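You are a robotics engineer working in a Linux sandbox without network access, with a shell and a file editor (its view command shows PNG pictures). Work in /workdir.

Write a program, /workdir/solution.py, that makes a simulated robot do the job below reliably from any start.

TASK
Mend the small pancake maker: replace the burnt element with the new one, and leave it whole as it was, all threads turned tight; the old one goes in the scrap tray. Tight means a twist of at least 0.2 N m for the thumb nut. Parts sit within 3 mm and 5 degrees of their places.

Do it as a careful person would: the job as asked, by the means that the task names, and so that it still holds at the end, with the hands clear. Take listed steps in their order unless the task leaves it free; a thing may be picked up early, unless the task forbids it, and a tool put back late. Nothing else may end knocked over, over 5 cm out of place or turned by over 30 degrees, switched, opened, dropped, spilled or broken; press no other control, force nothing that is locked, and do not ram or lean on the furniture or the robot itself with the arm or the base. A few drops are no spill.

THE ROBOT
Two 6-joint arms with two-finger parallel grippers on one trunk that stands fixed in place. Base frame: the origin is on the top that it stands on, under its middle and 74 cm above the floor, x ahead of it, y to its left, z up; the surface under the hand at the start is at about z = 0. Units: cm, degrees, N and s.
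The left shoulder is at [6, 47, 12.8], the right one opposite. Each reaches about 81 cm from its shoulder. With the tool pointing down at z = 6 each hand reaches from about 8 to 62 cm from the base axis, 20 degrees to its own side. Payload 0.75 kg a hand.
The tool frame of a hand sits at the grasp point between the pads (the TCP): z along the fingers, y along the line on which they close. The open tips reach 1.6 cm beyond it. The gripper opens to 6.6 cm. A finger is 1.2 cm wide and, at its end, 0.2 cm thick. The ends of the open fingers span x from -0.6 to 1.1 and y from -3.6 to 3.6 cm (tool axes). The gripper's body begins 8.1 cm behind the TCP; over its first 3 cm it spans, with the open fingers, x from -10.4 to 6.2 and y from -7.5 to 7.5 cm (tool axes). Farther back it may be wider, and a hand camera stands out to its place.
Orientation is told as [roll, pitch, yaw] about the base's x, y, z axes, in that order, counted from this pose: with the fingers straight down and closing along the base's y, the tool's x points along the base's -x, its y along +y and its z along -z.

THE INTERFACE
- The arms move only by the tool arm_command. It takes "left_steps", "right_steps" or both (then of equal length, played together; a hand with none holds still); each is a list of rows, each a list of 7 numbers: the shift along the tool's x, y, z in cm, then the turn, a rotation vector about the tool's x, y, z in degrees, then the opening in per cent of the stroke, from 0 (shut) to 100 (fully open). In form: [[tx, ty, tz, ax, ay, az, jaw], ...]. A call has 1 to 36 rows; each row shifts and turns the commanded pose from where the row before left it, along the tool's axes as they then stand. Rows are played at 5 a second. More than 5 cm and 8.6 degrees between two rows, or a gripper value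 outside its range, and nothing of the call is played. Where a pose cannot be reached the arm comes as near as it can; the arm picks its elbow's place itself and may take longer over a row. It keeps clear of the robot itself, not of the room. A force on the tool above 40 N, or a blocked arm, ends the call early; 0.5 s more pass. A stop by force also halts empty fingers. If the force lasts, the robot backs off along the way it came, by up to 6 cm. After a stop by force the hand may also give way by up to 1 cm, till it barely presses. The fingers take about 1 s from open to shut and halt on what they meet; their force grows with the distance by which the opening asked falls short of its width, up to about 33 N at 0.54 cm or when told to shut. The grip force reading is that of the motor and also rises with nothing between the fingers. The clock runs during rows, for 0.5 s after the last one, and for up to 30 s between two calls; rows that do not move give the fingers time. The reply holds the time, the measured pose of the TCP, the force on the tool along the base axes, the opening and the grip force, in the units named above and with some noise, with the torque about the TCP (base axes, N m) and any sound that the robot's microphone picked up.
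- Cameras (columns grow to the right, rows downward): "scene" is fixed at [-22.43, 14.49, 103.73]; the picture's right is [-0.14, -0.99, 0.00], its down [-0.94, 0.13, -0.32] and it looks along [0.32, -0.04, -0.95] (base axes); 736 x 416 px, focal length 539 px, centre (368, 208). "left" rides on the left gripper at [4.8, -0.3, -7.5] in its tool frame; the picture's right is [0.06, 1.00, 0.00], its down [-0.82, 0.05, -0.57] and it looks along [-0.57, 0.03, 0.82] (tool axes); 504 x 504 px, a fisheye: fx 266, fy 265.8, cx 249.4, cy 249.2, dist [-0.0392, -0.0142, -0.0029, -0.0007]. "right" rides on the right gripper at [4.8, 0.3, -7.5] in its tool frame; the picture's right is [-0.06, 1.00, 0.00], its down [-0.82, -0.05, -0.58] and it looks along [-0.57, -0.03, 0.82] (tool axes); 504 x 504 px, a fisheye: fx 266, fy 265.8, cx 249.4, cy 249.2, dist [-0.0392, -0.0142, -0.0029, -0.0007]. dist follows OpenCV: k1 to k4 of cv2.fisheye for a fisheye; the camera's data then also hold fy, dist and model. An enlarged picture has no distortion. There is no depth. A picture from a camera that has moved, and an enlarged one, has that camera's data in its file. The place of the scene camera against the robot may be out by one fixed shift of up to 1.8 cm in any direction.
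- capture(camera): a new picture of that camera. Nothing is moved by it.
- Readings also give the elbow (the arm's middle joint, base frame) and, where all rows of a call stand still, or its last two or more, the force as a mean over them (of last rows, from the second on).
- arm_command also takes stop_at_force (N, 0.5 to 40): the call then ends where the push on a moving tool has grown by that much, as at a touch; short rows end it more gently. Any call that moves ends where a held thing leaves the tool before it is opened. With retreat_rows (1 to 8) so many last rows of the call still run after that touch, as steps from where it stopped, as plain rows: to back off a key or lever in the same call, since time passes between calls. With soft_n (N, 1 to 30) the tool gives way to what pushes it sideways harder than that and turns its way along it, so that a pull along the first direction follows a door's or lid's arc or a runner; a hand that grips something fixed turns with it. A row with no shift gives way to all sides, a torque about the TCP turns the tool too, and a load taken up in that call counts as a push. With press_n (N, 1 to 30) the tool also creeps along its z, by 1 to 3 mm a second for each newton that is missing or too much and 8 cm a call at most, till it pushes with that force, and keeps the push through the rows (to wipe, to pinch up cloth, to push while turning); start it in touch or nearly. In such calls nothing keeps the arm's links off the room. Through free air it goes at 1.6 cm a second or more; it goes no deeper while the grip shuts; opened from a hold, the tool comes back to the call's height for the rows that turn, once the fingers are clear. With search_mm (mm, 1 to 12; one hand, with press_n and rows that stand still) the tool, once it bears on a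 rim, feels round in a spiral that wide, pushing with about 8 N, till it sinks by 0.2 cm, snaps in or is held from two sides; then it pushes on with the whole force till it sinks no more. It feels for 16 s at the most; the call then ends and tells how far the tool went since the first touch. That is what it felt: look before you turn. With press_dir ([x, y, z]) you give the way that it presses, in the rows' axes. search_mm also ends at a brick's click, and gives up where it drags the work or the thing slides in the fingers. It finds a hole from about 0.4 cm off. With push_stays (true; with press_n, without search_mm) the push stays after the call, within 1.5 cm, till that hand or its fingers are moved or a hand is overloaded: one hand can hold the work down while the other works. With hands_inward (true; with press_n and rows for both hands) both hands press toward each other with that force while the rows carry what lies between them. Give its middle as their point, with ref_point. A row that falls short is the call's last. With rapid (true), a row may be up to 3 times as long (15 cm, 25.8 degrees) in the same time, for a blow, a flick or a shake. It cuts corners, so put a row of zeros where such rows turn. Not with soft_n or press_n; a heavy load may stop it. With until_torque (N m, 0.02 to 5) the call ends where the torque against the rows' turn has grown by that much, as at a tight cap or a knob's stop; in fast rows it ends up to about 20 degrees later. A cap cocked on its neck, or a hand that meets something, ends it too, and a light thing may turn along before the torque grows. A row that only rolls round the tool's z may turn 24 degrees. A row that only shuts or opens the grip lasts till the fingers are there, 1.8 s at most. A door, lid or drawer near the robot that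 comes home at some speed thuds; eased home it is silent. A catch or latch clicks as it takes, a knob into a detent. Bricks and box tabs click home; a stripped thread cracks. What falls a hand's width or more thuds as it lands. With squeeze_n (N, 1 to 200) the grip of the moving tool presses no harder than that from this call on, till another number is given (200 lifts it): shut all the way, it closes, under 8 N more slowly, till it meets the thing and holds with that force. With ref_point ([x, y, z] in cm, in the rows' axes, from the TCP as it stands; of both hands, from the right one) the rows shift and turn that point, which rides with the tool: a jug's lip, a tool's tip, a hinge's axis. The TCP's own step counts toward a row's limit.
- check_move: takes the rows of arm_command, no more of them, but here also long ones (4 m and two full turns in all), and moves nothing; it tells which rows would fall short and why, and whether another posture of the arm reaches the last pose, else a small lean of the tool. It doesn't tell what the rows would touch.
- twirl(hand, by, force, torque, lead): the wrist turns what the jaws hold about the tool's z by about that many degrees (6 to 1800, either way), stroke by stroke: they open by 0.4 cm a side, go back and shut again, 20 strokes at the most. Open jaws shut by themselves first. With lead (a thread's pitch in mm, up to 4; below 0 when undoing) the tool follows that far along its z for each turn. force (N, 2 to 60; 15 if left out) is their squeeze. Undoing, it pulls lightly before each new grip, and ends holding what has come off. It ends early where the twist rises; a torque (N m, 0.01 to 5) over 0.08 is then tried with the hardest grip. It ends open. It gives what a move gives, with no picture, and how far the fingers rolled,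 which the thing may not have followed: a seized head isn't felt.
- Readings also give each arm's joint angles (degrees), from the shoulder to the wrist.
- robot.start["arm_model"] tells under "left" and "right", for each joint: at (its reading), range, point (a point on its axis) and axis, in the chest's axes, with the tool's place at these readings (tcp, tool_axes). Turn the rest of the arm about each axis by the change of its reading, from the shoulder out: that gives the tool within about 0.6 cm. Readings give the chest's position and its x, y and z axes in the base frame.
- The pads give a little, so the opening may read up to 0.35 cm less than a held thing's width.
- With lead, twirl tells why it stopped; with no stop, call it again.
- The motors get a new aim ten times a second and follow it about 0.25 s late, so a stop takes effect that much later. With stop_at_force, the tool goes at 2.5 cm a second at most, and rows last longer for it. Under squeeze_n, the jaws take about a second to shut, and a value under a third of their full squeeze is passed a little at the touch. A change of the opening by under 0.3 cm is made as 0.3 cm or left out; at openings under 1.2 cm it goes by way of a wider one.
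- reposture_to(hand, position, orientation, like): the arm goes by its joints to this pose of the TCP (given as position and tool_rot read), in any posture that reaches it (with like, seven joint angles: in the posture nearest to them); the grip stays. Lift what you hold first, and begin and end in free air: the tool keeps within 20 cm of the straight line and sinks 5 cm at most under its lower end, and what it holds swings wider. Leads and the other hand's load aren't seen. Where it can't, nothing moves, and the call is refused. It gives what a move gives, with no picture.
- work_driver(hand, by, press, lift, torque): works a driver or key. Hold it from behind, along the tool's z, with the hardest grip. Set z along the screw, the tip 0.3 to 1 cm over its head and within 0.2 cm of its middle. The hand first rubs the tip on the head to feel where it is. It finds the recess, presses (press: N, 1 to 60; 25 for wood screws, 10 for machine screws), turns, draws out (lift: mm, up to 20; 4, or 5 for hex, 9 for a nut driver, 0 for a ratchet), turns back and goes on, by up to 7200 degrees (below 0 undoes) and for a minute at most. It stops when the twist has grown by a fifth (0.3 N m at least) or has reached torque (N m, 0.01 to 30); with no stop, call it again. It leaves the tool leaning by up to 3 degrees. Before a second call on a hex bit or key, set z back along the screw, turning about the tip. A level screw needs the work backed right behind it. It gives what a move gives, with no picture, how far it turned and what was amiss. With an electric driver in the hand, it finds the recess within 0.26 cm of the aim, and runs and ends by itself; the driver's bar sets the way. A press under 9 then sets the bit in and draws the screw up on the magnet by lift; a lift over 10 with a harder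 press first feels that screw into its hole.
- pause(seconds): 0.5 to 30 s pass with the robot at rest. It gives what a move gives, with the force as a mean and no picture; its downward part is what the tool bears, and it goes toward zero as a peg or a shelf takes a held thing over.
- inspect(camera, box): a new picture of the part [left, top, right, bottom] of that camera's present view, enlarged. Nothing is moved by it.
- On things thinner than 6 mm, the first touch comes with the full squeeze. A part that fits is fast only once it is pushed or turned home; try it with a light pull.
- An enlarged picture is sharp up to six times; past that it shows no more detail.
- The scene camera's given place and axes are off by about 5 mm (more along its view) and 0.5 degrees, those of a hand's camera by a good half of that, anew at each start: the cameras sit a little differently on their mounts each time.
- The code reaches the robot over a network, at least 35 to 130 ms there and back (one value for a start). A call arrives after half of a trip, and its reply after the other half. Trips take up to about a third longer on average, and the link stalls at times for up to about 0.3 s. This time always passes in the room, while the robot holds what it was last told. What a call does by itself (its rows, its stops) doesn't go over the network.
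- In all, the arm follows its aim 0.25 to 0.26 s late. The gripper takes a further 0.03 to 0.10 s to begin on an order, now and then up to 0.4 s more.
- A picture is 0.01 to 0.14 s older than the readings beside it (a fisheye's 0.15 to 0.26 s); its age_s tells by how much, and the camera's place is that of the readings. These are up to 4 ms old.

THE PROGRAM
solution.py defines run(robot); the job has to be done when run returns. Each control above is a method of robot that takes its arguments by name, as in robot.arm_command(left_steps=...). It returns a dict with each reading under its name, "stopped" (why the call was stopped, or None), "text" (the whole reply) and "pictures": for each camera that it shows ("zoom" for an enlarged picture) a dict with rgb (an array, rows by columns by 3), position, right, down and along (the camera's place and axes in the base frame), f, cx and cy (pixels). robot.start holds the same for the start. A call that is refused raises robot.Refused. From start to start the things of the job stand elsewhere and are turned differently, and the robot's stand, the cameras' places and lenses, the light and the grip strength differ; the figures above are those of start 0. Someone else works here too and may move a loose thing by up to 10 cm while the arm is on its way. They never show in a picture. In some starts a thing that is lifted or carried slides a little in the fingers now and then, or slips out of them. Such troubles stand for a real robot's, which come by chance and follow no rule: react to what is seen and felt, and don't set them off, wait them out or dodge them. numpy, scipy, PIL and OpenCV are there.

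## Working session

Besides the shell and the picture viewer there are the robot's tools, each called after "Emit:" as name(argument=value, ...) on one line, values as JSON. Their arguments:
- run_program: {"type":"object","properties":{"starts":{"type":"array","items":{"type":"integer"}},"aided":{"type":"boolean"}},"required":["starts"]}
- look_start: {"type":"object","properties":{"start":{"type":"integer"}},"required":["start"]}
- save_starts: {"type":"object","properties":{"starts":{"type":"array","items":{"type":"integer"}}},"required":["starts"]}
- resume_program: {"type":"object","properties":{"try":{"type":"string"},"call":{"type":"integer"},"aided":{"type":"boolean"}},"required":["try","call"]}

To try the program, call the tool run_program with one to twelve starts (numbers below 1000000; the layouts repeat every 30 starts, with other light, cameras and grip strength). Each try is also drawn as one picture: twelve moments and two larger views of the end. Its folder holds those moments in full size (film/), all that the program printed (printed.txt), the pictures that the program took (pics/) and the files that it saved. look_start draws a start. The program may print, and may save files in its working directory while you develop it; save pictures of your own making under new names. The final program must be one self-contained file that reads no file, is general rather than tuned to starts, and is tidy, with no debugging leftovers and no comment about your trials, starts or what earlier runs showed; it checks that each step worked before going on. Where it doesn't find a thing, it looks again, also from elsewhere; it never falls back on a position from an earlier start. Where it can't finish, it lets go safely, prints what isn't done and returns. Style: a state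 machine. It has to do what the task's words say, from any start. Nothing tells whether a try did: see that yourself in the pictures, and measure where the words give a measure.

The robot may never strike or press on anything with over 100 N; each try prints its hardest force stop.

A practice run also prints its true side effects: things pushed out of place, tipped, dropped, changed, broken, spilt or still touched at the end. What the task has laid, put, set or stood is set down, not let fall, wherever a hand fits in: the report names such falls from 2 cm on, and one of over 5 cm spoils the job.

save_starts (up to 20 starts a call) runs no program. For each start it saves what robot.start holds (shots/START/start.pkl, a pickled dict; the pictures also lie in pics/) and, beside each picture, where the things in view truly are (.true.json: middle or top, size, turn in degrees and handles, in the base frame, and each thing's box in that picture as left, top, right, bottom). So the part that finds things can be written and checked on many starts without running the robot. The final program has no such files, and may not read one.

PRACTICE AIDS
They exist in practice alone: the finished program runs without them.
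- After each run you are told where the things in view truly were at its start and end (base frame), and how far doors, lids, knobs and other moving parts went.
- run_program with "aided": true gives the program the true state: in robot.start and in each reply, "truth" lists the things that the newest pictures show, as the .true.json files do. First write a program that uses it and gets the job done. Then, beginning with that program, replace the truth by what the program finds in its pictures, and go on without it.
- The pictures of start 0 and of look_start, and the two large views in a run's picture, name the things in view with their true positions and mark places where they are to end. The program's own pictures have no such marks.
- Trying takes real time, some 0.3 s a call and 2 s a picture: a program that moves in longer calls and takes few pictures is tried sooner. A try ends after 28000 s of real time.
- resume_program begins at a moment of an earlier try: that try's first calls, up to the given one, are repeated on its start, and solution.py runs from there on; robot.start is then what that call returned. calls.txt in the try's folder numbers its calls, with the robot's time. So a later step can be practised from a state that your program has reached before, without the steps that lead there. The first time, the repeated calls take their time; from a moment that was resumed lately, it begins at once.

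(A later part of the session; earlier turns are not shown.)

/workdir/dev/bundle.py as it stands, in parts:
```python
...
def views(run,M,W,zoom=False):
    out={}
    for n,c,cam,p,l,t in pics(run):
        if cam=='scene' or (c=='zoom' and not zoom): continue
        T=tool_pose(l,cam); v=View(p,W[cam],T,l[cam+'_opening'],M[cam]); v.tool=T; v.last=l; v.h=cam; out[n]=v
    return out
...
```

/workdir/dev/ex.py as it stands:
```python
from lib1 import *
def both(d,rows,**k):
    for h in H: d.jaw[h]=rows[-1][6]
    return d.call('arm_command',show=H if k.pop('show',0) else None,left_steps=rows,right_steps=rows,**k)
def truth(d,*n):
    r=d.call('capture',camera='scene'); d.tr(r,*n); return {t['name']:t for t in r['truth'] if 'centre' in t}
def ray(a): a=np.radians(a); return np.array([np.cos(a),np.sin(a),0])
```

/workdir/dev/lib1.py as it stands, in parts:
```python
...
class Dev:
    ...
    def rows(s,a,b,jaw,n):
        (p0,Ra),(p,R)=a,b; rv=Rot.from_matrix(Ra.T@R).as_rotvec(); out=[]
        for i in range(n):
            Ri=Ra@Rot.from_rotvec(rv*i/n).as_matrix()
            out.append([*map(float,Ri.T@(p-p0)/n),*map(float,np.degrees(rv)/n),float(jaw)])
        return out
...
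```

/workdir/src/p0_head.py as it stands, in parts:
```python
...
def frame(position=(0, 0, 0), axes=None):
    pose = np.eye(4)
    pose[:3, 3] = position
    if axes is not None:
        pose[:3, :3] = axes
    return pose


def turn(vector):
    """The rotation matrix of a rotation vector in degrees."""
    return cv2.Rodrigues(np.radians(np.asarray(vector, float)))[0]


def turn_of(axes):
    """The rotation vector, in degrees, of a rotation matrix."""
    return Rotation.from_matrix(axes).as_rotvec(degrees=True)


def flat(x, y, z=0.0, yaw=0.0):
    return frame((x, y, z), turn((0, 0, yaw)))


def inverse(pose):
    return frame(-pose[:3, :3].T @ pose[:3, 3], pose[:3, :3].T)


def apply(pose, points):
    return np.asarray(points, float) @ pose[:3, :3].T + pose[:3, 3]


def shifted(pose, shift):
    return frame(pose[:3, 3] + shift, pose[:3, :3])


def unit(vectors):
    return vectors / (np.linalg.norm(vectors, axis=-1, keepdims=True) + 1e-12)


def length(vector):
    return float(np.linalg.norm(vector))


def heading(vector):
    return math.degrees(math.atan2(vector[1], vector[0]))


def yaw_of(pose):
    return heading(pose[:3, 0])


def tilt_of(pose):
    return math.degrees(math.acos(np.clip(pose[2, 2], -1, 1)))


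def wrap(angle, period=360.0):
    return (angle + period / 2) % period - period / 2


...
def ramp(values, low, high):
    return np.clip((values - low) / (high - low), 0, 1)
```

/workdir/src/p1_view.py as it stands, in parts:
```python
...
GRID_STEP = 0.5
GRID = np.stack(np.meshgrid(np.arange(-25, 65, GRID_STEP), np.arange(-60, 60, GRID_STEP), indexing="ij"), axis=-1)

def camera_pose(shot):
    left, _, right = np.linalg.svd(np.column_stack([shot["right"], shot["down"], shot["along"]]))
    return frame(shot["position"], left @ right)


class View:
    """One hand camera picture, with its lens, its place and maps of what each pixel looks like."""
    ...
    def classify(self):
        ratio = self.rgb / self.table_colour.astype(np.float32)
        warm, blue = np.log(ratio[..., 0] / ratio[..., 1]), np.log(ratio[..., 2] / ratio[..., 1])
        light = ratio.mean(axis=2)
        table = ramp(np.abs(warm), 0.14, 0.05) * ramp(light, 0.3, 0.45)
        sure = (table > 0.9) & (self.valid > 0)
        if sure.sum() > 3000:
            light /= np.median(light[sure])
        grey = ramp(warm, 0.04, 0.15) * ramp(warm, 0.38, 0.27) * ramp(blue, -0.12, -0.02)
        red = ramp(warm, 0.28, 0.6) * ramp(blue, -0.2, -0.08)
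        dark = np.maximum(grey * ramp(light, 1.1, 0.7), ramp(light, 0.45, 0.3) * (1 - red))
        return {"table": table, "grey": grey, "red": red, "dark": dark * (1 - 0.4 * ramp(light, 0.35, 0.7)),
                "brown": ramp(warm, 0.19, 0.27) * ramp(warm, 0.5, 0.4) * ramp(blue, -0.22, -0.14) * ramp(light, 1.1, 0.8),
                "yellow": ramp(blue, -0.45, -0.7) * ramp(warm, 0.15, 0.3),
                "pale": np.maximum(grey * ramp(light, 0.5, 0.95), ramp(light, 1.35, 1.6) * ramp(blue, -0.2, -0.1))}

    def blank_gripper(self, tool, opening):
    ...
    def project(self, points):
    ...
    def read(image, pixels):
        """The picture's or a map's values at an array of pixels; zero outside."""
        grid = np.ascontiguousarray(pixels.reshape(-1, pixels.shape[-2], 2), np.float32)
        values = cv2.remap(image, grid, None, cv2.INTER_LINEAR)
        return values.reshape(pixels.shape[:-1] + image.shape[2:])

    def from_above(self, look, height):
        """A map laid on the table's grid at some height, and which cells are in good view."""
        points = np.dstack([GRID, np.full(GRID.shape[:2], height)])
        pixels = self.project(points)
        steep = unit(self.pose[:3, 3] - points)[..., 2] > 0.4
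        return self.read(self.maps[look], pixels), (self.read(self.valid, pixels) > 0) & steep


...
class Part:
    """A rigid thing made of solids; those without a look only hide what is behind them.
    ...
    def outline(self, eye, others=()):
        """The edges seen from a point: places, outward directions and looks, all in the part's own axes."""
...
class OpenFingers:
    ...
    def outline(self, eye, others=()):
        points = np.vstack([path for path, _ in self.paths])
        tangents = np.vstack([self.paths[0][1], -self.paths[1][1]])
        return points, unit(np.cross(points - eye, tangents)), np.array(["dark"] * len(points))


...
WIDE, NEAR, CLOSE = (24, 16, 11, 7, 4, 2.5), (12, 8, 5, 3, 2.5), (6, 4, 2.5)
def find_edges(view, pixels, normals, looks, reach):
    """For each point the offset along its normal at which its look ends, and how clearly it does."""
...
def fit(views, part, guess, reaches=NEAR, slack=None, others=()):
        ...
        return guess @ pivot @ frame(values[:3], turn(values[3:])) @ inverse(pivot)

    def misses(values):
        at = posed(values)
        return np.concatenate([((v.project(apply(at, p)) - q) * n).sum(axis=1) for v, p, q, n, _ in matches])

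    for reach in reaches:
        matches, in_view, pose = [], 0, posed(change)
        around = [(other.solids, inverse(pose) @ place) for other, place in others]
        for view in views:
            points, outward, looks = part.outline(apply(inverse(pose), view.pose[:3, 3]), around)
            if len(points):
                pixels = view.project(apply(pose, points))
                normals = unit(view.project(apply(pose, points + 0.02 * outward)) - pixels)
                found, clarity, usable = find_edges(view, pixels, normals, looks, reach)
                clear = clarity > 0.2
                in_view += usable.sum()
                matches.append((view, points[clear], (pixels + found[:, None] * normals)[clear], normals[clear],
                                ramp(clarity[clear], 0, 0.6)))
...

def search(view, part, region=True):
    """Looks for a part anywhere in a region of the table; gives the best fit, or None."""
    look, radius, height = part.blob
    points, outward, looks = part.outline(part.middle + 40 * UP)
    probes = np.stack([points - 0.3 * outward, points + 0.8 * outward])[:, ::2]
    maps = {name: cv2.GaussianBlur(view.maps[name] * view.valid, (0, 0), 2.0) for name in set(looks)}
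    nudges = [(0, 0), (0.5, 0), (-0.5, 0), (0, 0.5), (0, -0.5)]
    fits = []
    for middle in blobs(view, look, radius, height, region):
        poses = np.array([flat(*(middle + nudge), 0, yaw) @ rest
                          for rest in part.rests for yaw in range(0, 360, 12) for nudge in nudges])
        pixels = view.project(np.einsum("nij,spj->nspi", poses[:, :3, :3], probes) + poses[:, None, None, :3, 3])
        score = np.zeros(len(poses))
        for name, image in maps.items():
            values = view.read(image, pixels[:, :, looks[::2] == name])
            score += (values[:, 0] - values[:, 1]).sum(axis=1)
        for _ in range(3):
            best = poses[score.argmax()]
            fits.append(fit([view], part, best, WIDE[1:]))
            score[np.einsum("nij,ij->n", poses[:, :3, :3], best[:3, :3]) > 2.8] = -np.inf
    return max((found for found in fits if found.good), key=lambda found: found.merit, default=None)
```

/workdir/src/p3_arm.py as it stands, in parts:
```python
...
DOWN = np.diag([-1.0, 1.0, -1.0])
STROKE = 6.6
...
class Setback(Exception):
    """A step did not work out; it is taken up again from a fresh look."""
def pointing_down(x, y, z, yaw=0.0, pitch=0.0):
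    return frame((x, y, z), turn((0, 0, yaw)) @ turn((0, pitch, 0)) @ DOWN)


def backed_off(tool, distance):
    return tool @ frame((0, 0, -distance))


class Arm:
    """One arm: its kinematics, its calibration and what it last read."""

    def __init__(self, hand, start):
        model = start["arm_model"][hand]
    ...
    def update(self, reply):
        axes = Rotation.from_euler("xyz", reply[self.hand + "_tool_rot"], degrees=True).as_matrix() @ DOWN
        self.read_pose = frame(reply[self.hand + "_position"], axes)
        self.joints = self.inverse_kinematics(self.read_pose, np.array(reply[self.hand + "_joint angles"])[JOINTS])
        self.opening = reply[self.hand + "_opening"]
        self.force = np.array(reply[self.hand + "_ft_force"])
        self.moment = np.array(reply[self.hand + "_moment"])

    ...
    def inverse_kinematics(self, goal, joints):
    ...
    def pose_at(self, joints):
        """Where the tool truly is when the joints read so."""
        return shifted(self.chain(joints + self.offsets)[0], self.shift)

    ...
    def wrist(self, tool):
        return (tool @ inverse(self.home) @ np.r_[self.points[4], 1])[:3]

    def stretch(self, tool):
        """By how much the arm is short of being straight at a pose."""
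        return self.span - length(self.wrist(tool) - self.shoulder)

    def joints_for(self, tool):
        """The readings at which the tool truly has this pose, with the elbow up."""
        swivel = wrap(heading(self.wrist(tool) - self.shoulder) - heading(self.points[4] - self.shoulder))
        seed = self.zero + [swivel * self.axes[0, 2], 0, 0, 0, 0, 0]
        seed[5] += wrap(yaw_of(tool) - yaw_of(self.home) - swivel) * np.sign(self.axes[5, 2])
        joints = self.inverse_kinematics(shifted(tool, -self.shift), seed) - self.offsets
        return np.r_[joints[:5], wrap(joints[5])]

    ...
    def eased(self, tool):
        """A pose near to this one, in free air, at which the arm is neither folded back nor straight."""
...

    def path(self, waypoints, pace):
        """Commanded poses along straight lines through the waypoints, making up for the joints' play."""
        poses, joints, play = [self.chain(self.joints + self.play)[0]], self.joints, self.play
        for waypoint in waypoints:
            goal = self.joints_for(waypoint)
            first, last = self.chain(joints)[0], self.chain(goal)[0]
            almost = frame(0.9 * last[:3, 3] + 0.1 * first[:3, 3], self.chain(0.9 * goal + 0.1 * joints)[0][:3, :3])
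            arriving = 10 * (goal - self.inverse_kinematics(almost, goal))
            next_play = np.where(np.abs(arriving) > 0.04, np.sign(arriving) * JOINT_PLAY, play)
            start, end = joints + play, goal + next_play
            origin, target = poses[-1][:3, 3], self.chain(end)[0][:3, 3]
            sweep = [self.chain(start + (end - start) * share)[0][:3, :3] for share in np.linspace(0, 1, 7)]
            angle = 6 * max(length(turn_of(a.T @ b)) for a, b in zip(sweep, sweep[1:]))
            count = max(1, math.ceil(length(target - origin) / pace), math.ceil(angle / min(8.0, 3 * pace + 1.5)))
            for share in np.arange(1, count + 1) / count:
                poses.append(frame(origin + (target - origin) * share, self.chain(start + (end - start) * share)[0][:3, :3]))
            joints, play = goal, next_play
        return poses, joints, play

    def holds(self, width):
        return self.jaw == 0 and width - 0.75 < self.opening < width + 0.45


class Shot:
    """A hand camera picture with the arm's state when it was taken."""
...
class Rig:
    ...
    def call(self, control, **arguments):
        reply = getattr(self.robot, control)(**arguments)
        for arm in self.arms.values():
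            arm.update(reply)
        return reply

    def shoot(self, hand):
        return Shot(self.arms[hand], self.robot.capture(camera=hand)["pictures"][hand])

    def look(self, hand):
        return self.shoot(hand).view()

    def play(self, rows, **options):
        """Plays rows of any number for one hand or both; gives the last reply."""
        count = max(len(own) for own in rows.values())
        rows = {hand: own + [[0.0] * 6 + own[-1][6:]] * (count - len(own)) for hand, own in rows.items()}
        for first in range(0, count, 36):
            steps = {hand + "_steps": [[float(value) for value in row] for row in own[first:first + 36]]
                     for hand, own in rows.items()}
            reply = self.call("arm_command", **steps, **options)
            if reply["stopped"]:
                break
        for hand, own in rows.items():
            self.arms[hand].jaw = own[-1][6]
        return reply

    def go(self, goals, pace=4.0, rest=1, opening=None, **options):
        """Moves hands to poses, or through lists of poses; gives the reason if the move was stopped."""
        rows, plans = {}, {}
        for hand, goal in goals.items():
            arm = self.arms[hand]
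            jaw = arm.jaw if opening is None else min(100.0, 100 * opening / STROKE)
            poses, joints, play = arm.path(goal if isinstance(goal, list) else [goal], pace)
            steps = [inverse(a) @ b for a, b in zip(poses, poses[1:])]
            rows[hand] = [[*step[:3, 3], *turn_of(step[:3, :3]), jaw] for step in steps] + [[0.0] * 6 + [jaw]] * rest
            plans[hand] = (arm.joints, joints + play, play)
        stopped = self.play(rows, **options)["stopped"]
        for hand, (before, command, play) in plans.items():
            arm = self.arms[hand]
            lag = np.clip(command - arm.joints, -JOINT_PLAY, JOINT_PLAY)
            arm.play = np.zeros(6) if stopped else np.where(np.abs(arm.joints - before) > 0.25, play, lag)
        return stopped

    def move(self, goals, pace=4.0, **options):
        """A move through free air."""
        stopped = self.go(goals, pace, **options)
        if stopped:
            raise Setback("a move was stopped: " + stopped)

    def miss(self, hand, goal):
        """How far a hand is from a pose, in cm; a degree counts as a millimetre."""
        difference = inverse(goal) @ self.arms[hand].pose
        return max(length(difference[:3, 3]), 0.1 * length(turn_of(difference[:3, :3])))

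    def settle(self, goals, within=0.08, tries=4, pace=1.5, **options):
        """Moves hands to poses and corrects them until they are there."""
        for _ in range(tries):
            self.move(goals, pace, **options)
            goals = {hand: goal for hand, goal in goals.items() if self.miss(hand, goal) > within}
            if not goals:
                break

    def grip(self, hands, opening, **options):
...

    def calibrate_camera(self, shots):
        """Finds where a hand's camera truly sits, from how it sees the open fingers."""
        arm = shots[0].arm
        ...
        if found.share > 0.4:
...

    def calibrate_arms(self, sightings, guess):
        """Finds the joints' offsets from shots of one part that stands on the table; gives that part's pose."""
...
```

View /workdir/pics/m.png

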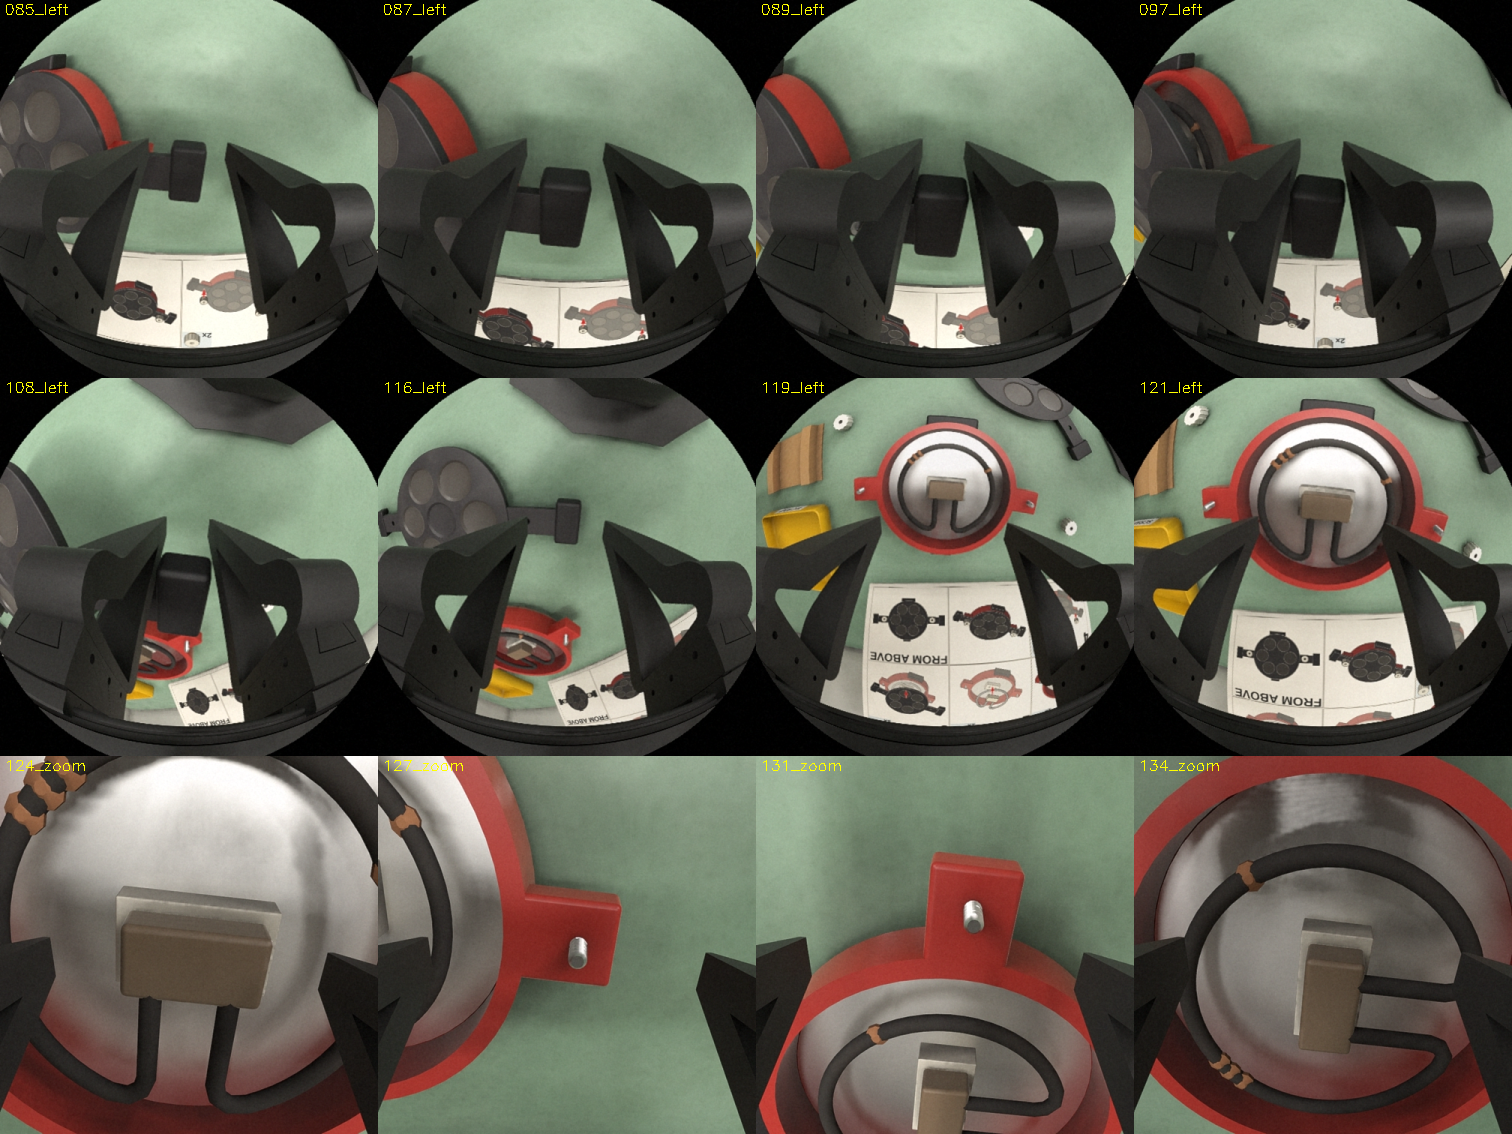

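```bash
cd /workdir; python3 - <<'E'
import re
p='src/p1_view.py'; s=open(p).read()
s=s.replace('np.arange(-60, 60, GRID_STEP)','np.arange(-60, 70, GRID_STEP)')
s=s.replace('''                "yellow": ramp(blue, -0.45, -0.7) * ramp(warm, 0.15, 0.3),
''','''                "yellow": ramp(blue, -0.45, -0.7) * ramp(warm, 0.15, 0.3),
                "card": ramp(blue, -0.14, -0.22) * ramp(warm, 0.3, 0.42) * ramp(light, 0.3, 0.45),
''')
s=s.replace('''def search(view, part, region=True):
    """Looks for a part anywhere in a region of the table; gives the best fit, or None."""''','''def around(pose, radius):
    """The cells of the table's grid near a pose."""
    return np.linalg.norm(GRID - pose[:2, 3], axis=2) < radius


def search(view, part, region=True, slack=None):
    """Looks for a part anywhere in a region of the table; gives the best fit, or None."""''')
s=s.replace("fits.append(fit([view], part, best, WIDE[1:]))","fits.append(fit([view], part, best, WIDE[1:], slack))")
s=s.replace("        around = [(other.solids","        nearby = [(other.solids").replace("view.pose[:3, 3]), around)","view.pose[:3, 3]), nearby)")
open(p,'w').write(s)
p='src/p3_arm.py'; s=open(p).read()
s=s.replace('''    def joints_for(self, tool):
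        """The readings at which the tool truly has this pose, with the elbow up."""
        swivel = wrap(heading(self.wrist(tool) - self.shoulder) - heading(self.points[4] - self.shoulder))
        seed = self.zero + [swivel * self.axes[0, 2], 0, 0, 0, 0, 0]
        seed[5] += wrap(yaw_of(tool) - yaw_of(self.home) - swivel) * np.sign(self.axes[5, 2])
        joints = self.inverse_kinematics(shifted(tool, -self.shift), seed) - self.offsets
''','''    def rough_joints(self, tool):
        """Joint angles with the shoulder's swivel and the wrist's roll about right for a pose."""
        swivel = wrap(heading(self.wrist(tool) - self.shoulder) - heading(self.points[4] - self.shoulder))
        roll = self.zero[5] + (yaw_of(tool) - yaw_of(self.home) - swivel) * np.sign(self.axes[5, 2])
        return np.r_[self.zero[0] + swivel * self.axes[0, 2], self.zero[1:5], wrap(roll)]

    def joints_for(self, tool):
        """The readings at which the tool truly has this pose, with the elbow up."""
        joints = self.inverse_kinematics(shifted(tool, -self.shift), self.rough_joints(tool)) - self.offsets
''')
s=s.replace('''    def path(self, waypoints, pace):''','''    def strain(self, tool):
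        """A cost for working at a pose: the arm nearly straight or folded, or the wrist near its stop."""
        radius = length((self.wrist(tool) - self.shoulder)[:2])
        return (10 * max(0.0, 3.0 - self.stretch(shifted(tool, 3 * UP))) ** 2 + 0.1 * max(0.0, 24 - radius) ** 2
                + 0.2 * max(0.0, abs(self.rough_joints(tool)[5]) - 150) ** 2 + 0.002 * (180 - tilt_of(tool)) ** 2)

    def path(self, waypoints, pace):''')
s=s.replace('''            reply = self.call("arm_command", **steps, **options)
            if reply["stopped"]:
                break
        for hand, own in rows.items():
            self.arms[hand].jaw = own[-1][6]
        return reply
''','''            reply = self.call("arm_command", **steps, **options)
            stopped = reply["stopped"] or ("out of reach" if "out of reach" in reply["text"] else None)
            if stopped:
                break
        for hand, own in rows.items():
            self.arms[hand].jaw = own[-1][6]
        return stopped
''').replace('"""Plays rows of any number for one hand or both; gives the last reply."""','"""Plays rows of any number for one hand or both; gives the reason if they were stopped."""')
s=s.replace('stopped = self.play(rows, **options)["stopped"]','stopped = self.play(rows, **options)')
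s=s.replace('''def backed_off(tool, distance):
    return tool @ frame((0, 0, -distance))
''','''def backed_off(tool, distance):
    return tool @ frame((0, 0, -distance))


def raised(pose, height):
    """The pose, lifted to a height if it is below it."""
    return shifted(pose, max(0.0, height - pose[2, 3]) * UP)
''')
open(p,'w').write(s)
E
cat > src/p4_room.py <<'E'


# ---------------------------------------------------------------- the room

BODY_HEIGHT = 10.0
GRIPPER_BODY = np.array([[5.5, 0, -9, 2.5], [0, 6, -9.5, 2.2], [0, -6, -9.5, 2.2], [-8.5, 0, -10, 2.2], [0, 0, -10, 4]])
PLATE_AREA = np.array([[0, 0, 0, 8.6]] + [[x, side * y, 0, 1.7] for side in (1, -1)
                                          for x, y in ((0, 10), (0, 12), (-1, HANDLE_Y), (1, HANDLE_Y))])
MAKER_AREA = np.r_[PLATE_AREA, [[-8, 2, 0, 2], [-8, -2, 0, 2], [8, 0, 0, 1.8]]]
ELEMENT_AREA = np.array([[0, 0, 3.6, 6.0]])
NUT_AREA = np.array([[0, 0, 0, 2.6]])
TRAY_AREA = np.array([[x, y, 0, 3.5] for x in (-5.2, 0, 5.2) for y in (-5.6, 0, 5.6)])


def discs(area, poses):
    """The discs (x, y, radius) that an area of balls covers on the table, at a pose or at each of many."""
    middles = area[:, :3] @ np.swapaxes(poses[..., :2, :3], -1, -2) + poses[..., None, :2, 3]
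    return np.concatenate([middles, np.broadcast_to(area[:, 3:], middles.shape[:-1] + (1,))], axis=-1)


def gap_between(own, others):
    distance = np.linalg.norm(own[..., None, :2] - others[:, :2], axis=-1)
    return (distance - own[..., None, 2] - others[:, 2]).min(axis=(-1, -2))


class Room:
    """What the pictures have shown to be free: the table's top, and the air over the low things."""

    def __init__(self, views):
        self.table = self.distances(views, 0.0, ["table"])
        self.air = self.distances(views, BODY_HEIGHT, ["table", "yellow", "card"])

    @staticmethod
    def distances(views, height, looks):
        """For each cell the distance to the nearest one that is not known to be free; negative inside those."""
        free = np.zeros(GRID.shape[:2], np.uint8)
        for view in views:
            layers = [view.from_above(look, height) for look in looks]
            seen_free = (sum(values for values, _ in layers) > 0.6) & layers[0][1]
            free |= cv2.morphologyEx(seen_free.astype(np.uint8), cv2.MORPH_OPEN, np.ones((3, 3), np.uint8))
        free = cv2.morphologyEx(free, cv2.MORPH_CLOSE, np.ones((3, 3) if height == 0 else (9, 9), np.uint8))
        free[[0, -1]] = free[:, [0, -1]] = 0
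        return GRID_STEP * (cv2.distanceTransform(free, cv2.DIST_L2, 5) - cv2.distanceTransform(1 - free, cv2.DIST_L2, 5))

    @staticmethod
    def gap(distances, own):
        cells = np.clip(np.round((own[..., :2] - GRID[0, 0]) / GRID_STEP).astype(int), 0, np.array(GRID.shape[:2]) - 1)
        return (distances[cells[..., 0], cells[..., 1]] - own[..., 2]).min(axis=-1)

    def space(self, area, poses, taken):
        """How much room is left round an area set on the table, where the discs in taken are not free either."""
        own = discs(area, poses)
        return np.minimum(self.gap(self.table, own), gap_between(own, taken))

    def crowding(self, area, poses):
        """A cost for coming near to tall things."""
        return np.maximum(0.0, 2.5 - self.gap(self.air, discs(area, poses))) ** 2
E
cat > build.py <<'E'
import sys,glob
src=''.join(open(f).read() for f in sorted(glob.glob('/workdir/src/p*.py')))
if len(sys.argv)>1:
    src+='\n\nDEV='+repr(dict(a.split('=') for a in sys.argv[1:] if '=' in a))+'\n'+open('/workdir/dev/tail.py').read()
    for a in sys.argv[1:]:
        if a.endswith('.py'): src+='\n'+open(a).read()
compile(src,'solution.py','exec')
open('/workdir/solution.py','w').write(src); print('built',src.count('\n'),'lines')
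E
cat > dev/tail.py <<'E'
# ---- dev tail
import pickle,time,glob,os,sys,traceback,io
np.set_printoptions(precision=2,suppress=True,linewidth=200)
def P6(p): return np.r_[p[:3,3],turn_of(p[:3,:3])]
def T6(p): return np.r_[p[:3,3],turn_of(p[:3,:3]@DOWN)]
class Tap:
    def __init__(s,robot,n=0): s.r=robot; s.start=robot.start; s.n=n; s.truth={}; s.t=robot.start.get('t',0); s.last=robot.start; s.note(robot.start)
    def note(s,r):
        k={}
        for t in r.get('truth') or []:
            if 'centre' in t: k.setdefault(t['name'],[]).append(t)
        s.truth.update(k)
    def __getattr__(s,name):
        f=getattr(s.r,name)
        def g(**k):
            try: r=f(**k)
            except s.r.Refused as e: print('REFUSED',name,e); raise
            s.n+=1; s.note(r); s.t=r.get('t',s.t)
            if 'left_position' in r:
                s.last=r
                extra=[l for l in r['text'].split('\n') if any(w in l for w in('heard','reach','short','clear of'))]
                if DEV.get('v') or r.get('stopped') or extra:
                    hs=[h for h in HANDS if k.get(h+'_steps') or k.get('hand')==h] or HANDS
                    print(f'   [{s.n} {s.t:.1f}]',name,max(len(k.get(h+'_steps',[])) for h in HANDS),{a:b for a,b in k.items() if 'steps' not in a},*[f"{h[0]}:{r[h+'_position']} F{r[h+'_ft_force']} M{r[h+'_moment']} o{r[h+'_opening']}" for h in hs],(r.get('stopped') or '')[:60],extra or '')
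                if name in('twirl',) or 'search_mm' in k or 'until_torque' in k and DEV.get('v'): print('      ',[l for l in r['text'].split('\n') if not l.startswith(('left_','right_','chest','t:'))])
            return r
        return g if callable(f) and name!='Refused' else f
def _named(): return {k:v for k,v in globals().items() if isinstance(v,Part)}
class Pk(pickle.Pickler):
    def persistent_id(s,o):
        if isinstance(o,Tap): return 'robot'
        if isinstance(o,Part): return next((k for k,v in _named().items() if v is o),None)
        if isinstance(o,type) and globals().get(o.__name__) is o and o.__module__==Part.__module__: return 'class '+o.__name__
class Up(pickle.Unpickler):
    def persistent_load(s,i): return s.tap if i=='robot' else globals()[i.split()[-1]]
def dump(o,f):
    with open(f,'wb') as fh: Pk(fh).dump(o)
def load(f,tap=None):
    u=Up(open(f,'rb')); u.tap=tap; return u.load()
TAP=None; FITS=[]
def tr(*names,fresh=True):
    if fresh: TAP.capture(camera='scene')
    for n,ts in TAP.truth.items():
        if any(a in n for a in names):
            for t in ts: print('      TRUE',n,t['centre'],'yaw',t['yaw'],'tilt',t['tilt'],{k:v for k,v in t.items() if k not in('name','centre','yaw','tilt','size','box','foot_top_z')} or '')
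def draw(view,items,k=2):
    im=cv2.resize(np.clip(view.rgb-6,0,255).astype(np.uint8)[...,::-1]*(0.7+0.3*(view.valid[...,None]>0)).astype(np.float32),None,fx=k,fy=k,interpolation=cv2.INTER_CUBIC).clip(0,255).astype(np.uint8)
    im=np.ascontiguousarray(im)
    for model,pose,o in items:
        P,O,L=model.outline(apply(inverse(pose),view.pose[:3,3]),[(a.solids,inverse(pose)@b) for a,b in o])
        if not len(P): continue
        px=view.project(apply(pose,P)); n=unit(view.project(apply(pose,P+.02*O))-px); f,c,u=find_edges(view,px,n,L,2.5)
        for p,ff,cc,uu in zip(px,f,c,u):
            if uu: cv2.circle(im,tuple(int(v) for v in ((p+.5)*k-.5)*16),20,(0,255,0) if cc>.2 and abs(ff)<1.5 else (255,0,255),-1,cv2.LINE_AA,4)
    return im
_fit,_search,_depth=fit,search,[0]
def _report(kind,views,part,f,others=()):
    name=next((k for k,v in _named().items() if v is part),type(part).__name__)
    if f is None: print(f'   ({TAP.n}) {kind} {name}: none'); return
    print(f'   ({TAP.n}) {kind} {name}: {P6(f.pose)} mid {apply(f.pose,part.middle)} share {f.share:.2f} n {f.count}'+('' if f.good else ' BAD'))
    if DEV.get('draw','1')=='1':
        os.makedirs('fits',exist_ok=True); FITS.append(0)
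        cv2.imwrite(f'fits/{TAP.n:03d}_{len(FITS):03d}_{name}.jpg',draw(views[-1],[(part,f.pose,others)]),[1,85])
def fit(views,part,guess,reaches=NEAR,slack=None,others=()):
    f=_fit(views,part,guess,reaches,slack,others)
    if not _depth[0] and TAP: _report('fit',views,part,f,others)
    return f
def search(view,part,*a,**k):
    _depth[0]+=1
    try: f=_search(view,part,*a,**k)
    finally: _depth[0]-=1
    if TAP: _report('search',[view],part,f)
    return f
def mapimg(job,f='map.png'):
    ims=[]
    for d in(job.room.table,job.room.air):
        im=np.where(d[...,None]>0,np.uint8([90,160,90]),np.uint8([40,40,40])).astype(np.uint8); im=cv2.resize(im,None,fx=3,fy=3,interpolation=0)
        for (x,y,r) in job.taken(): cv2.circle(im,(int((y+60)*6),int((x+25)*6)),int(r*6),(0,255,255),1)
        ims.append(im[::-1,::-1])
    cv2.imwrite(f,np.hstack(ims))
_step=Job.step
class Halt(BaseException): pass
def step(job,state):
    print(f'== {state} at call {TAP.n} t {TAP.t:.0f}'); dump((job,state),f'ck_{TAP.n:03d}_{state}.pkl')
    if DEV.get('stop')==state: raise Halt
    if 'dev_'+state in globals(): return globals()['dev_'+state](job)
    nxt=_step(job,state)
    if state=='plan_places': mapimg(job)
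    if TAP.truth and DEV.get('tr'): tr('maker','plate','nut','element')
    return nxt
Job.step=step
def run(robot):
    global TAP
    if 'ck' in DEV:
        f=glob.glob('/workdir/runs/%03d_*/ck_*%s*.pkl'%(int(DEV['ck'].split(':')[0]),DEV['ck'].split(':')[1]))[0]
        TAP=Tap(robot,int(os.path.basename(f)[3:6])); job,state=load(f,TAP); print('resumed',f)
        if 'left_position' in robot.start:
            for a in job.rig.arms.values(): a.update(robot.start)
    else: TAP=Tap(robot); job,state=Job(TAP),'survey'
    t0=time.time()
    try: job.run(DEV.get('state',state))
    except Halt: pass
    except Exception: traceback.print_exc(file=sys.stdout)
    print('END call',TAP.n,'t',TAP.t,'real',round(time.time()-t0))
E
```

```text
(no output)
```

```bash
cd /workdir; cat > src/p5_hands.py <<'E'


# ---------------------------------------------------------------- handling things

TRAVEL_HEIGHT = 11.0
LOOKOUTS = [(14, 17, 20), (24, 6, 22), (14, 6, 22), (30, 22, 22), (24, 40, 22), (-2, 20, 22)]


class Thing:
    """A loose part: where it was last seen and, while it is held, how it sits in the hand."""

    def __init__(self, part, width, area, pose=None):
        self.part, self.width, self.area, self.pose = part, width, area, pose
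        self.hand = self.grip = None


def best_of(fits):
    return max((found for found in fits if found and found.good), key=lambda found: found.merit, default=None)


def other(hand):
    return HANDS[hand == "left"]


class Handler(Rig):
    """Moves the hands about the table, and finds, takes up and sets down things."""

    def __init__(self, robot):
        super().__init__(robot)
        self.room = None
        self.loads = {}

    def rest(self, hand):
        return self.arms[hand].eased(pointing_down(19, 27 * SIDE[hand], 16, -45 * SIDE[hand]))

    def way(self, hand, start, goal, height, area=GRIPPER_BODY):
        """Waypoints up to a height, across and down, keeping as clear of tall things as can be; and their cost."""
        arm = self.arms[hand]
        first, last = arm.eased(raised(start, height)), arm.eased(raised(goal, height))
        if self.room is None:
            return [first, last, goal], 0.0
        middle = (first[:3, 3] + last[:3, 3]) / 2
        detours = [[], [frame(first[:3, 3], last[:3, :3])], [frame(last[:3, 3], first[:3, :3])]]
        detours += [[frame(middle + 6 * turn((0, 0, side))[0], end[:3, :3])] for side in range(0, 360, 90) for end in (first, last)]
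        unavoidable, ways = self.room.crowding(area, np.array([first, last])).max(), []
        for detour in detours:
            across = [first, *map(arm.eased, detour), last]
            cost = max(self.room.crowding(area, arm.between(a, b)).max() for a, b in zip(across, across[1:]))
            ways.append((across + [goal], cost + 0.3 * len(detour)))
            if cost < unavoidable + 0.3:
                break
        return min(ways, key=lambda way: way[1])

    def travel(self, goals, height=TRAVEL_HEIGHT, pace=4.0, **options):
        """Takes hands, with what they hold, over the low things to poses."""
        routes = {}
        for hand, goal in goals.items():
            load, area = self.loads.get(hand), GRIPPER_BODY
            if load:
                area = np.r_[area, np.column_stack([apply(load.grip, load.area[:, :3]), load.area[:, 3]])]
            if self.miss(hand, goal) > 2.0:
                routes[hand] = self.way(hand, self.arms[hand].pose, goal, height, area)[0]
            else:
                routes[hand] = [goal]
        self.move(routes, pace, **options)

    def locate(self, part, last=None, region=True):
        """Looks for a part, first from over its last place and then from all over the table."""
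        lookouts = [(hand, pointing_down(x, y * SIDE[hand], z, 0, 25)) for x, y, z in LOOKOUTS for hand in HANDS[::-1]]
        if last is not None:
            lookouts.sort(key=lambda lookout: length((lookout[1] - last)[:2, 3]))
        for hand, lookout in lookouts:
            if hand not in self.loads:
                idle = {} if other(hand) in self.loads else {other(hand): self.rest(other(hand))}
                self.travel({hand: self.arms[hand].eased(lookout), **idle}, rest=2, opening=STROKE)
                found = search(self.look(hand), part, region)
                if found:
                    return found.pose
        raise Setback(part.name + " is not to be seen")

    def take(self, things, **options):
        """Shuts the hands on things, and checks that each is held."""
        self.grip(things, 0, **options)
        for hand, thing in things.items():
            arm = self.arms[hand]
            if not arm.holds(thing.width):
                raise Setback(f"the fingers did not close on {thing.part.name} as they should")
            thing.hand, thing.grip = hand, inverse(arm.pose) @ thing.pose
            self.loads[hand] = thing

    def let_go(self, hands):
        self.play({hand: [[0.0] * 6 + [100 * min(STROKE, self.arms[hand].opening + 1.4) / STROKE]] * 2 for hand in hands})
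        for hand in list(hands):
            self.drop_from_books(hand)

    def drop_from_books(self, hand):
        thing = self.loads.pop(hand, None)
        if thing:
            thing.pose, thing.hand = self.arms[hand].pose @ thing.grip, None

    def check_hold(self, hand, slack, others=(), view=None):
        """Sees how the held thing now sits in the fingers."""
        thing = self.loads[hand]
        view = view or self.look(hand)
        found = fit([view], thing.part, view.tool @ thing.grip, NEAR, slack, others)
        if not found.good:
            found = fit([view], thing.part, view.tool @ thing.grip, WIDE, 3 * np.array(slack), others)
        if not self.arms[hand].holds(thing.width):
            raise Setback(thing.part.name + " has slipped out")
        if found.good:
            thing.grip = inverse(view.tool) @ found.pose
        return view

    def tool_for(self, hand, pose):
        """Where a hand must be for the thing that it holds to have a pose."""
        return pose @ inverse(self.loads[hand].grip)

    def back_off(self, hands, distance=4.0):
        self.move({hand: self.arms[hand].eased(backed_off(self.arms[hand].pose, distance)) for hand in hands}, 3.0, rest=0)
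E
cat > src/p6_job.py <<'E'


# ---------------------------------------------------------------- the job

SURVEY_POSES = [(-4, 13, 18, 30), (0, 14, 12, 75), (3, 11, 12, -20)]
UNCALIBRATED = (2, 2, 1, 4, 4, 6)
ON_THE_SPOT = (0.5, 0.5, 0.25, 0.7, 0.7, 1.5)
NUT_GRASP = pointing_down(0, 0, 2.4)
NUT_OPENING = 3.7
UNDO_ANGLE = 2320.0
PITCH = 0.1
PLATE_GRASP = pointing_down(2.2, HANDLE_Y, HANDLE_BOTTOM + 1.65)
PLATE_CARRY = 9.0
ELEMENT_GRASPS = [frame((0, 0, 3.7), turn((0, -lean, 0))) @ flat(0, 0, 0, flip) @ pointing_down(0.35, 0, 0.95)
                  for flip in (0, 180) for lean in (0, 11, 22)]
IN_HAND = (0.4, 0.2, 0.4, 2, 5, 2)
RELAY_COST = 12.0
SETBACKS_PER_STATE, SETBACKS_IN_ALL = 6, 20


def seat(hand):
    """Where a hand's nut sits on the maker."""
    return frame((0, SIDE[hand] * STUD_Y, PLATE_TOP))


def upright(pose):
    """The pose stood flat on the table."""
    return flat(*pose[:2, 3], 0, yaw_of(pose))


def facing(pose):
    """Of the two poses of a part that is nearly the same when turned half round, the one that faces the robot."""
    return pose if abs(yaw_of(pose)) <= 90 else pose @ flat(0, 0, 0, 180)


class Job(Handler):
    """The state machine: each state is a method that does one step, checks it and names the next."""

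    def __init__(self, robot):
        super().__init__(robot)
        self.first_shots = [Shot(arm, robot.start["pictures"][hand]) for hand, arm in self.arms.items()]
        self.maker = self.tray = self.relay = self.plate_place = None
        self.socket_turn = np.eye(4)
        self.nuts = {hand: Thing(NUT, NUT_WIDTH, NUT_AREA) for hand in HANDS}
        self.plate = Thing(PLATE, HANDLE_WIDTH, PLATE_AREA)
        self.old, self.new = (Thing(part, BLOCK_WIDTH, ELEMENT_AREA) for part in (OLD, NEW))
        self.threaded = {hand: UNDO_ANGLE for hand in HANDS}
        self.nut_places = {}

    def run(self, state="survey"):
        setbacks = []
        while state:
            try:
                state = self.step(state)
            except (Setback, self.robot.Refused) as trouble:
                print(f"{state}: {trouble}")
                setbacks.append(state)
                if setbacks.count(state) >= SETBACKS_PER_STATE or len(setbacks) >= SETBACKS_IN_ALL:
                    return
                self.recover()

    def step(self, state):
        return getattr(self, state)()

    def recover(self):
        for hand, arm in self.arms.items():
            if hand in self.loads and not arm.holds(self.loads[hand].width):
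                self.drop_from_books(hand)
        empty = [hand for hand in HANDS if hand not in self.loads]
        if empty:
            self.let_go(empty)
            self.go({hand: self.arms[hand].eased(raised(self.arms[hand].pose, TRAVEL_HEIGHT)) for hand in empty}, 2.0)

    # ------------------------------------------------------------ looking round

    def survey(self):
        """Finds the maker, and learns from it where the hands and their cameras truly are."""
        scenes = [self.robot.start["pictures"]["scene"]]

        def shoot_from(goals):
            self.move({hand: self.arms[hand].eased(goal) for hand, goal in goals.items()}, 4.5, rest=2, opening=STROKE)
            scenes.append(self.robot.capture(camera="scene")["pictures"]["scene"])
            return [self.shoot(hand) for hand in HANDS]

        shots = shoot_from({hand: pointing_down(14, 17 * SIDE[hand], 20, 0, 25) for hand in HANDS})
        found = best_of(search(shot.view(), MAKER, slack=UNCALIBRATED) for shot in shots)
        maker = facing(upright(found.pose if found else self.locate(MAKER)))
        for x, y, z, yaw in SURVEY_POSES:
            shots += shoot_from({hand: maker @ pointing_down(x, y * SIDE[hand], z, -yaw * SIDE[hand]) for hand in HANDS})
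        for arm in self.arms.values():
            self.calibrate_camera([shot for shot in shots if shot.arm is arm])
        for reaches in (WIDE, NEAR):
            fits = [fit([shot.view()], MAKER, maker, reaches, UNCALIBRATED) for shot in shots]
            sightings = [(shot, found) for shot, found in zip(shots, fits) if found.good]
            if len({shot.arm for shot, _ in sightings}) < 2:
                raise Setback("the maker is not seen well enough")
            maker = self.calibrate_arms(sightings, maker)
        if min(sum(shot.arm is arm for shot, _ in sightings) for arm in self.arms.values()) < 3:
            raise Setback("the maker is not seen well enough")
        self.maker = maker
        views = [shot.view() for shot in shots[:4] + self.first_shots]
        scenes = [View(scene, camera_pose(scene)) for scene in scenes]
        found = best_of(search(scene, MAKER, around(maker, 4), (2, 2, 0.1, 0.1, 0.1, 2)) for scene in scenes[:2])
        for scene in scenes:
            scene.pose = shifted(scene.pose, (maker - found.pose)[:3, 3] if found else 0)
        self.room = Room(views + scenes + [shot.view() for shot in shots[4:]])
        elsewhere = ~around(maker, 14)
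        for thing, part in ((None, TRAY), (self.new, NEW)):
            found = best_of(search(view, part, elsewhere) for view in views[1::2])
            pose = found.pose if found else self.locate(part, region=elsewhere)
            if thing:
                thing.pose = pose
            else:
                self.tray = upright(pose)
        return "plan_places"

    def taken(self, without=None):
        """The discs of the table that the known things stand on."""
        things = [thing for thing in (self.plate, self.old, self.new, *self.nuts.values())
                  if thing is not without and thing.pose is not None and not thing.hand]
        return np.vstack([discs(MAKER_AREA, self.maker), discs(TRAY_AREA, self.tray)]
                         + [discs(thing.area, thing.pose) for thing in things])

    def effort(self, hand, tool):
        return self.arms[hand].strain(tool) + self.room.crowding(GRIPPER_BODY, tool)

    def plan_places(self):
        """Chooses free places on the table for the plate and the nuts, leaving one for passing an element on."""
        self.old.pose = self.maker
        taken = self.taken()
        passing = self.plan_move(self.old, self.tray_places())[2]
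        if length((passing - self.tray)[:2, 3]) > 3:
            taken = np.r_[taken, discs(ELEMENT_AREA + [0, 0, 0, 1], passing)]
        start = self.maker @ PLATE_GRASP
        places = np.array([flat(x, y, -HANDLE_BOTTOM, yaw_of(self.maker) + yaw) for x, y in GRID[::3, ::3].reshape(-1, 2)
                           for yaw in range(-120, 121, 15) if y > -5])
        costs = 4 * np.maximum(0, 2.0 - self.room.space(PLATE_AREA, places, taken)) ** 2
        costs += 0.03 * np.linalg.norm((places @ frame((0, -HANDLE_Y, 0)) - self.maker @ frame((0, -HANDLE_Y, 0)))[:, :2, 3], axis=1)
        costs += 0.03 * np.linalg.norm((places @ PLATE_GRASP - start)[:, :2, 3], axis=1)
        near = np.argsort(costs)[:1500]
        costs[near] += [self.effort("left", place @ PLATE_GRASP) for place in places[near]]
        near = near[np.argsort(costs[near])[:12]]
        area = np.column_stack([apply(inverse(PLATE_GRASP), PLATE_AREA[:, :3]), PLATE_AREA[:, 3]])
        costs[near] += [self.way("left", start, place @ PLATE_GRASP, TRAVEL_HEIGHT, area)[1] for place in places[near]]
        self.plate_place = places[near[costs[near].argmin()]]
        print("plate place", P6(self.plate_place), costs[near], "passing", P6(passing))
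        taken = np.r_[taken, discs(PLATE_AREA, self.plate_place), discs(NUT_AREA, self.plate_place @ PLATE_GRASP)]
        for hand in HANDS:
            stud = self.maker @ seat(hand)
            places = np.array([flat(x, y) for x, y in GRID[around(stud, 16)][::2] if SIDE[hand] * (y - stud[1, 3]) > -1])
            costs = 4 * np.maximum(0, 1.2 - self.room.space(NUT_AREA, places, taken)) ** 2
            costs += 0.2 * np.linalg.norm((places - stud)[:, :2, 3], axis=1)
            near = np.argsort(costs)[:150]
            costs[near] += [self.effort(hand, place @ NUT_GRASP) for place in places[near]]
            self.nut_places[hand] = places[near[costs[near].argmin()]]
            print("nut place", P6(self.nut_places[hand]), costs[near].min())
        return "undo_nuts"

    def see_maker(self, view, part, others=()):
        """The maker's pose as one hand's camera has it."""
        found = fit([view], part, self.maker, NEAR, ON_THE_SPOT, others)
        if not found.good:
            found = best_of([fit([view], part, self.maker, WIDE, others=others), search(view, part, around(self.maker, 14))])
        if not found:
            self.maker = facing(upright(self.locate(part, self.maker)))
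            raise Setback("the maker was not where it had been")
        moved = length((found.pose - self.maker)[:2, 3])
        self.maker = facing(upright(found.pose))
        if moved > 1.5:
            raise Setback("the maker has moved")
        return facing(found.pose)

    # ------------------------------------------------------------ the nuts

    def roll_range(self, hands):
        """The yaws between which these hands can roll side by side."""
        ends = [sorted(yaw_of(arm.pose @ frame(axes=DOWN)) + (limit - arm.joints[5]) * np.sign(arm.axes[5, 2])
                       for limit in (-168, 168)) for arm in map(self.arms.get, hands)]
        return max(-120, *[low for low, _ in ends]), min(120, *[high for _, high in ends])

    def roll_rows(self, angle, opening):
        """Rows that roll a hand anticlockwise, seen from above."""
        count = max(1, math.ceil(abs(angle) / 23.5))
        return [[0, 0, 0, 0, 0, -angle / count, 100 * opening / STROKE]] * count

    def come_over_nuts(self, hands):
        """Brings the open hands over the nuts on the maker, and sees where these are."""
        idle = {hand: self.rest(hand) for hand in HANDS if hand not in hands}
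        self.travel({hand: backed_off(self.maker @ seat(hand) @ NUT_GRASP, 3.3) for hand in hands} | idle, rest=2, opening=STROKE)
        for hand in hands:
            view = self.look(hand)
            maker = self.see_maker(view, MAKER)
            rise = PITCH * (UNDO_ANGLE - self.threaded[hand]) / 360
            found = fit([view], NUT, shifted(maker @ seat(hand), rise * UP), CLOSE, (0.3, 0.3, 0.05, 0.5, 0.5, 0.01))
            if not found.good:
                raise Setback("a nut is not seen on its stud")
            self.nuts[hand].pose = found.pose

    def undo_nuts(self):
        """Unscrews the nuts, stroke by stroke, and lifts those that have come free."""
        hands = [hand for hand in HANDS if self.threaded[hand] > 0]
        self.come_over_nuts(hands)
        low, high = self.roll_range(hands)
        grasps = {hand: self.nuts[hand].pose @ flat(0, 0, 0, low - yaw_of(self.nuts[hand].pose)) @ NUT_GRASP for hand in hands}
        self.settle({hand: backed_off(grasp, 2.2) for hand, grasp in grasps.items()}, pace=3.0, opening=NUT_OPENING + 0.5)
        self.settle(grasps, opening=NUT_OPENING)
        left_to_turn = min(self.threaded[hand] for hand in hands)
        angle = (left_to_turn - 1) % (high - low) + 1
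        while True:
            self.take({hand: self.nuts[hand] for hand in hands}, squeeze_n=200)
            rows = self.roll_rows(angle, 0)
            left_to_turn -= angle
            if left_to_turn > 1:
                jaw = 100 * NUT_OPENING / STROKE
                rows += [[0] * 6 + [jaw], [0, 0, -PITCH * angle / 360, 0, 0, 0, jaw]] + self.roll_rows(-angle, NUT_OPENING)
            stopped = self.play({hand: rows for hand in hands})
            for hand in hands:
                self.threaded[hand] = max(1.0, self.threaded[hand] - angle)
            if stopped:
                raise Setback("a stroke was stopped: " + stopped)
            if left_to_turn <= 1:
                break
            angle = high - low
        for hand in hands:
            start = self.arms[hand].pose
            if self.go({hand: shifted(start, 1.0 * UP)}, 0.35, stop_at_force=8):
                self.go({hand: start}, 0.5)
                self.let_go([hand])
                self.threaded[hand] = 180.0
            else:
                self.threaded[hand] = 0.0
        return "park_nuts"

    def park_nuts(self):
        """Stands the nuts that are in the hands on the table."""
        hands = [hand for hand in HANDS if hand in self.loads]
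        empty = [hand for hand in HANDS if hand not in self.loads]
        if empty:
            self.back_off(empty)
        if hands:
            self.move({hand: upright(self.arms[hand].pose) @ frame((0, 0, 9.3), DOWN) @ np.eye(4) if False else
                       pointing_down(*self.arms[hand].pose[:2, 3], 9.3) for hand in hands}, 3.0, rest=2)
            for hand in hands:
                self.check_hold(hand, (0.2, 0.2, 0.2, 3, 3, 0.01))
            self.travel({hand: self.nut_places[hand] @ backed_off(NUT_GRASP, 0.8) for hand in hands}, 9.3, 3.0)
            self.move({hand: shifted(self.arms[hand].pose, -((self.arms[hand].pose @ self.nuts[hand].grip)[2, 3] + 0.05) * UP)
                       for hand in hands}, 0.5)
            self.let_go(hands)
            self.back_off(hands)
        return "undo_nuts" if any(self.threaded.values()) else "take_plate_off"

    # ------------------------------------------------------------ the elements

    def tray_places(self):
        return [self.tray @ flat(0, 0, TRAY_FLOOR, yaw) @ ON_ITS_PINS for yaw in range(0, 360, 30)]

    def plan_move(self, thing, goals):
        """The hand, the grasp and the place for an element's next move: to a goal, or to where the other hand can take it on."""
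        def efforts(hand, poses, grasps=ELEMENT_GRASPS):
            return np.array([[self.effort(hand, pose @ grasp) for grasp in grasps] for pose in poses])

        spots = np.array([flat(x, y) for x, y in GRID[::2, ::2].reshape(-1, 2)
                          if all(length(arm.shoulder[:2] - (x, y)) < 62 for arm in self.arms.values())])
        cramp = 4 * np.maximum(0, 2.0 - self.room.space(ELEMENT_AREA, spots, self.taken(thing))) ** 2
        roomy = np.argsort(cramp + 0.02 * np.abs(spots[:, 1, 3]))[:30]
        stops = [spot @ flat(0, 0, 0, yaw) @ ON_ITS_PINS for spot in spots[roomy] for yaw in range(0, 360, 45)]
        plans = []
        for hand in [thing.hand] if thing.hand else HANDS:
            grasps = [inverse(thing.grip)] if thing.hand else ELEMENT_GRASPS
            taking = 0 if thing.hand else efforts(hand, [thing.pose])
            handing_on = (efforts(other(hand), stops) + efforts(other(hand), goals).min(axis=0)).min(axis=1)
            extra = np.r_[np.zeros(len(goals)), RELAY_COST + handing_on + np.repeat(cramp[roomy], 8)]
            costs = taking + efforts(hand, goals + stops, grasps) + extra[:, None]
            place, grasp = np.unravel_index(costs.argmin(), costs.shape)
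            plans.append((costs.min(), hand, grasps[grasp], (goals + stops)[place]))
        print("plans", [(round(p[0], 1), p[1], P6(p[3])) for p in plans])
        return min(plans, key=lambda plan: plan[0])[1:]


def run(robot):
    Job(robot).run()
E
python3 - <<'E'
p='/workdir/src/p3_arm.py'; s=open(p).read()
s=s.replace('''    def path(self, waypoints, pace):''','''    def between(self, start, end):
        """Poses that the tool passes on its way from one pose to another."""
        first, last = self.joints_for(start), self.joints_for(end)
        return np.array([frame(start[:3, 3] + share * (end - start)[:3, 3], self.pose_at(first + share * (last - first))[:3, :3])
                         for share in np.linspace(0, 1, 13)])

    def path(self, waypoints, pace):''')
open(p,'w').write(s)
E
python3 build.py stop=take_plate_off v=1 tr=1
```

```text
built 1320 lines
```

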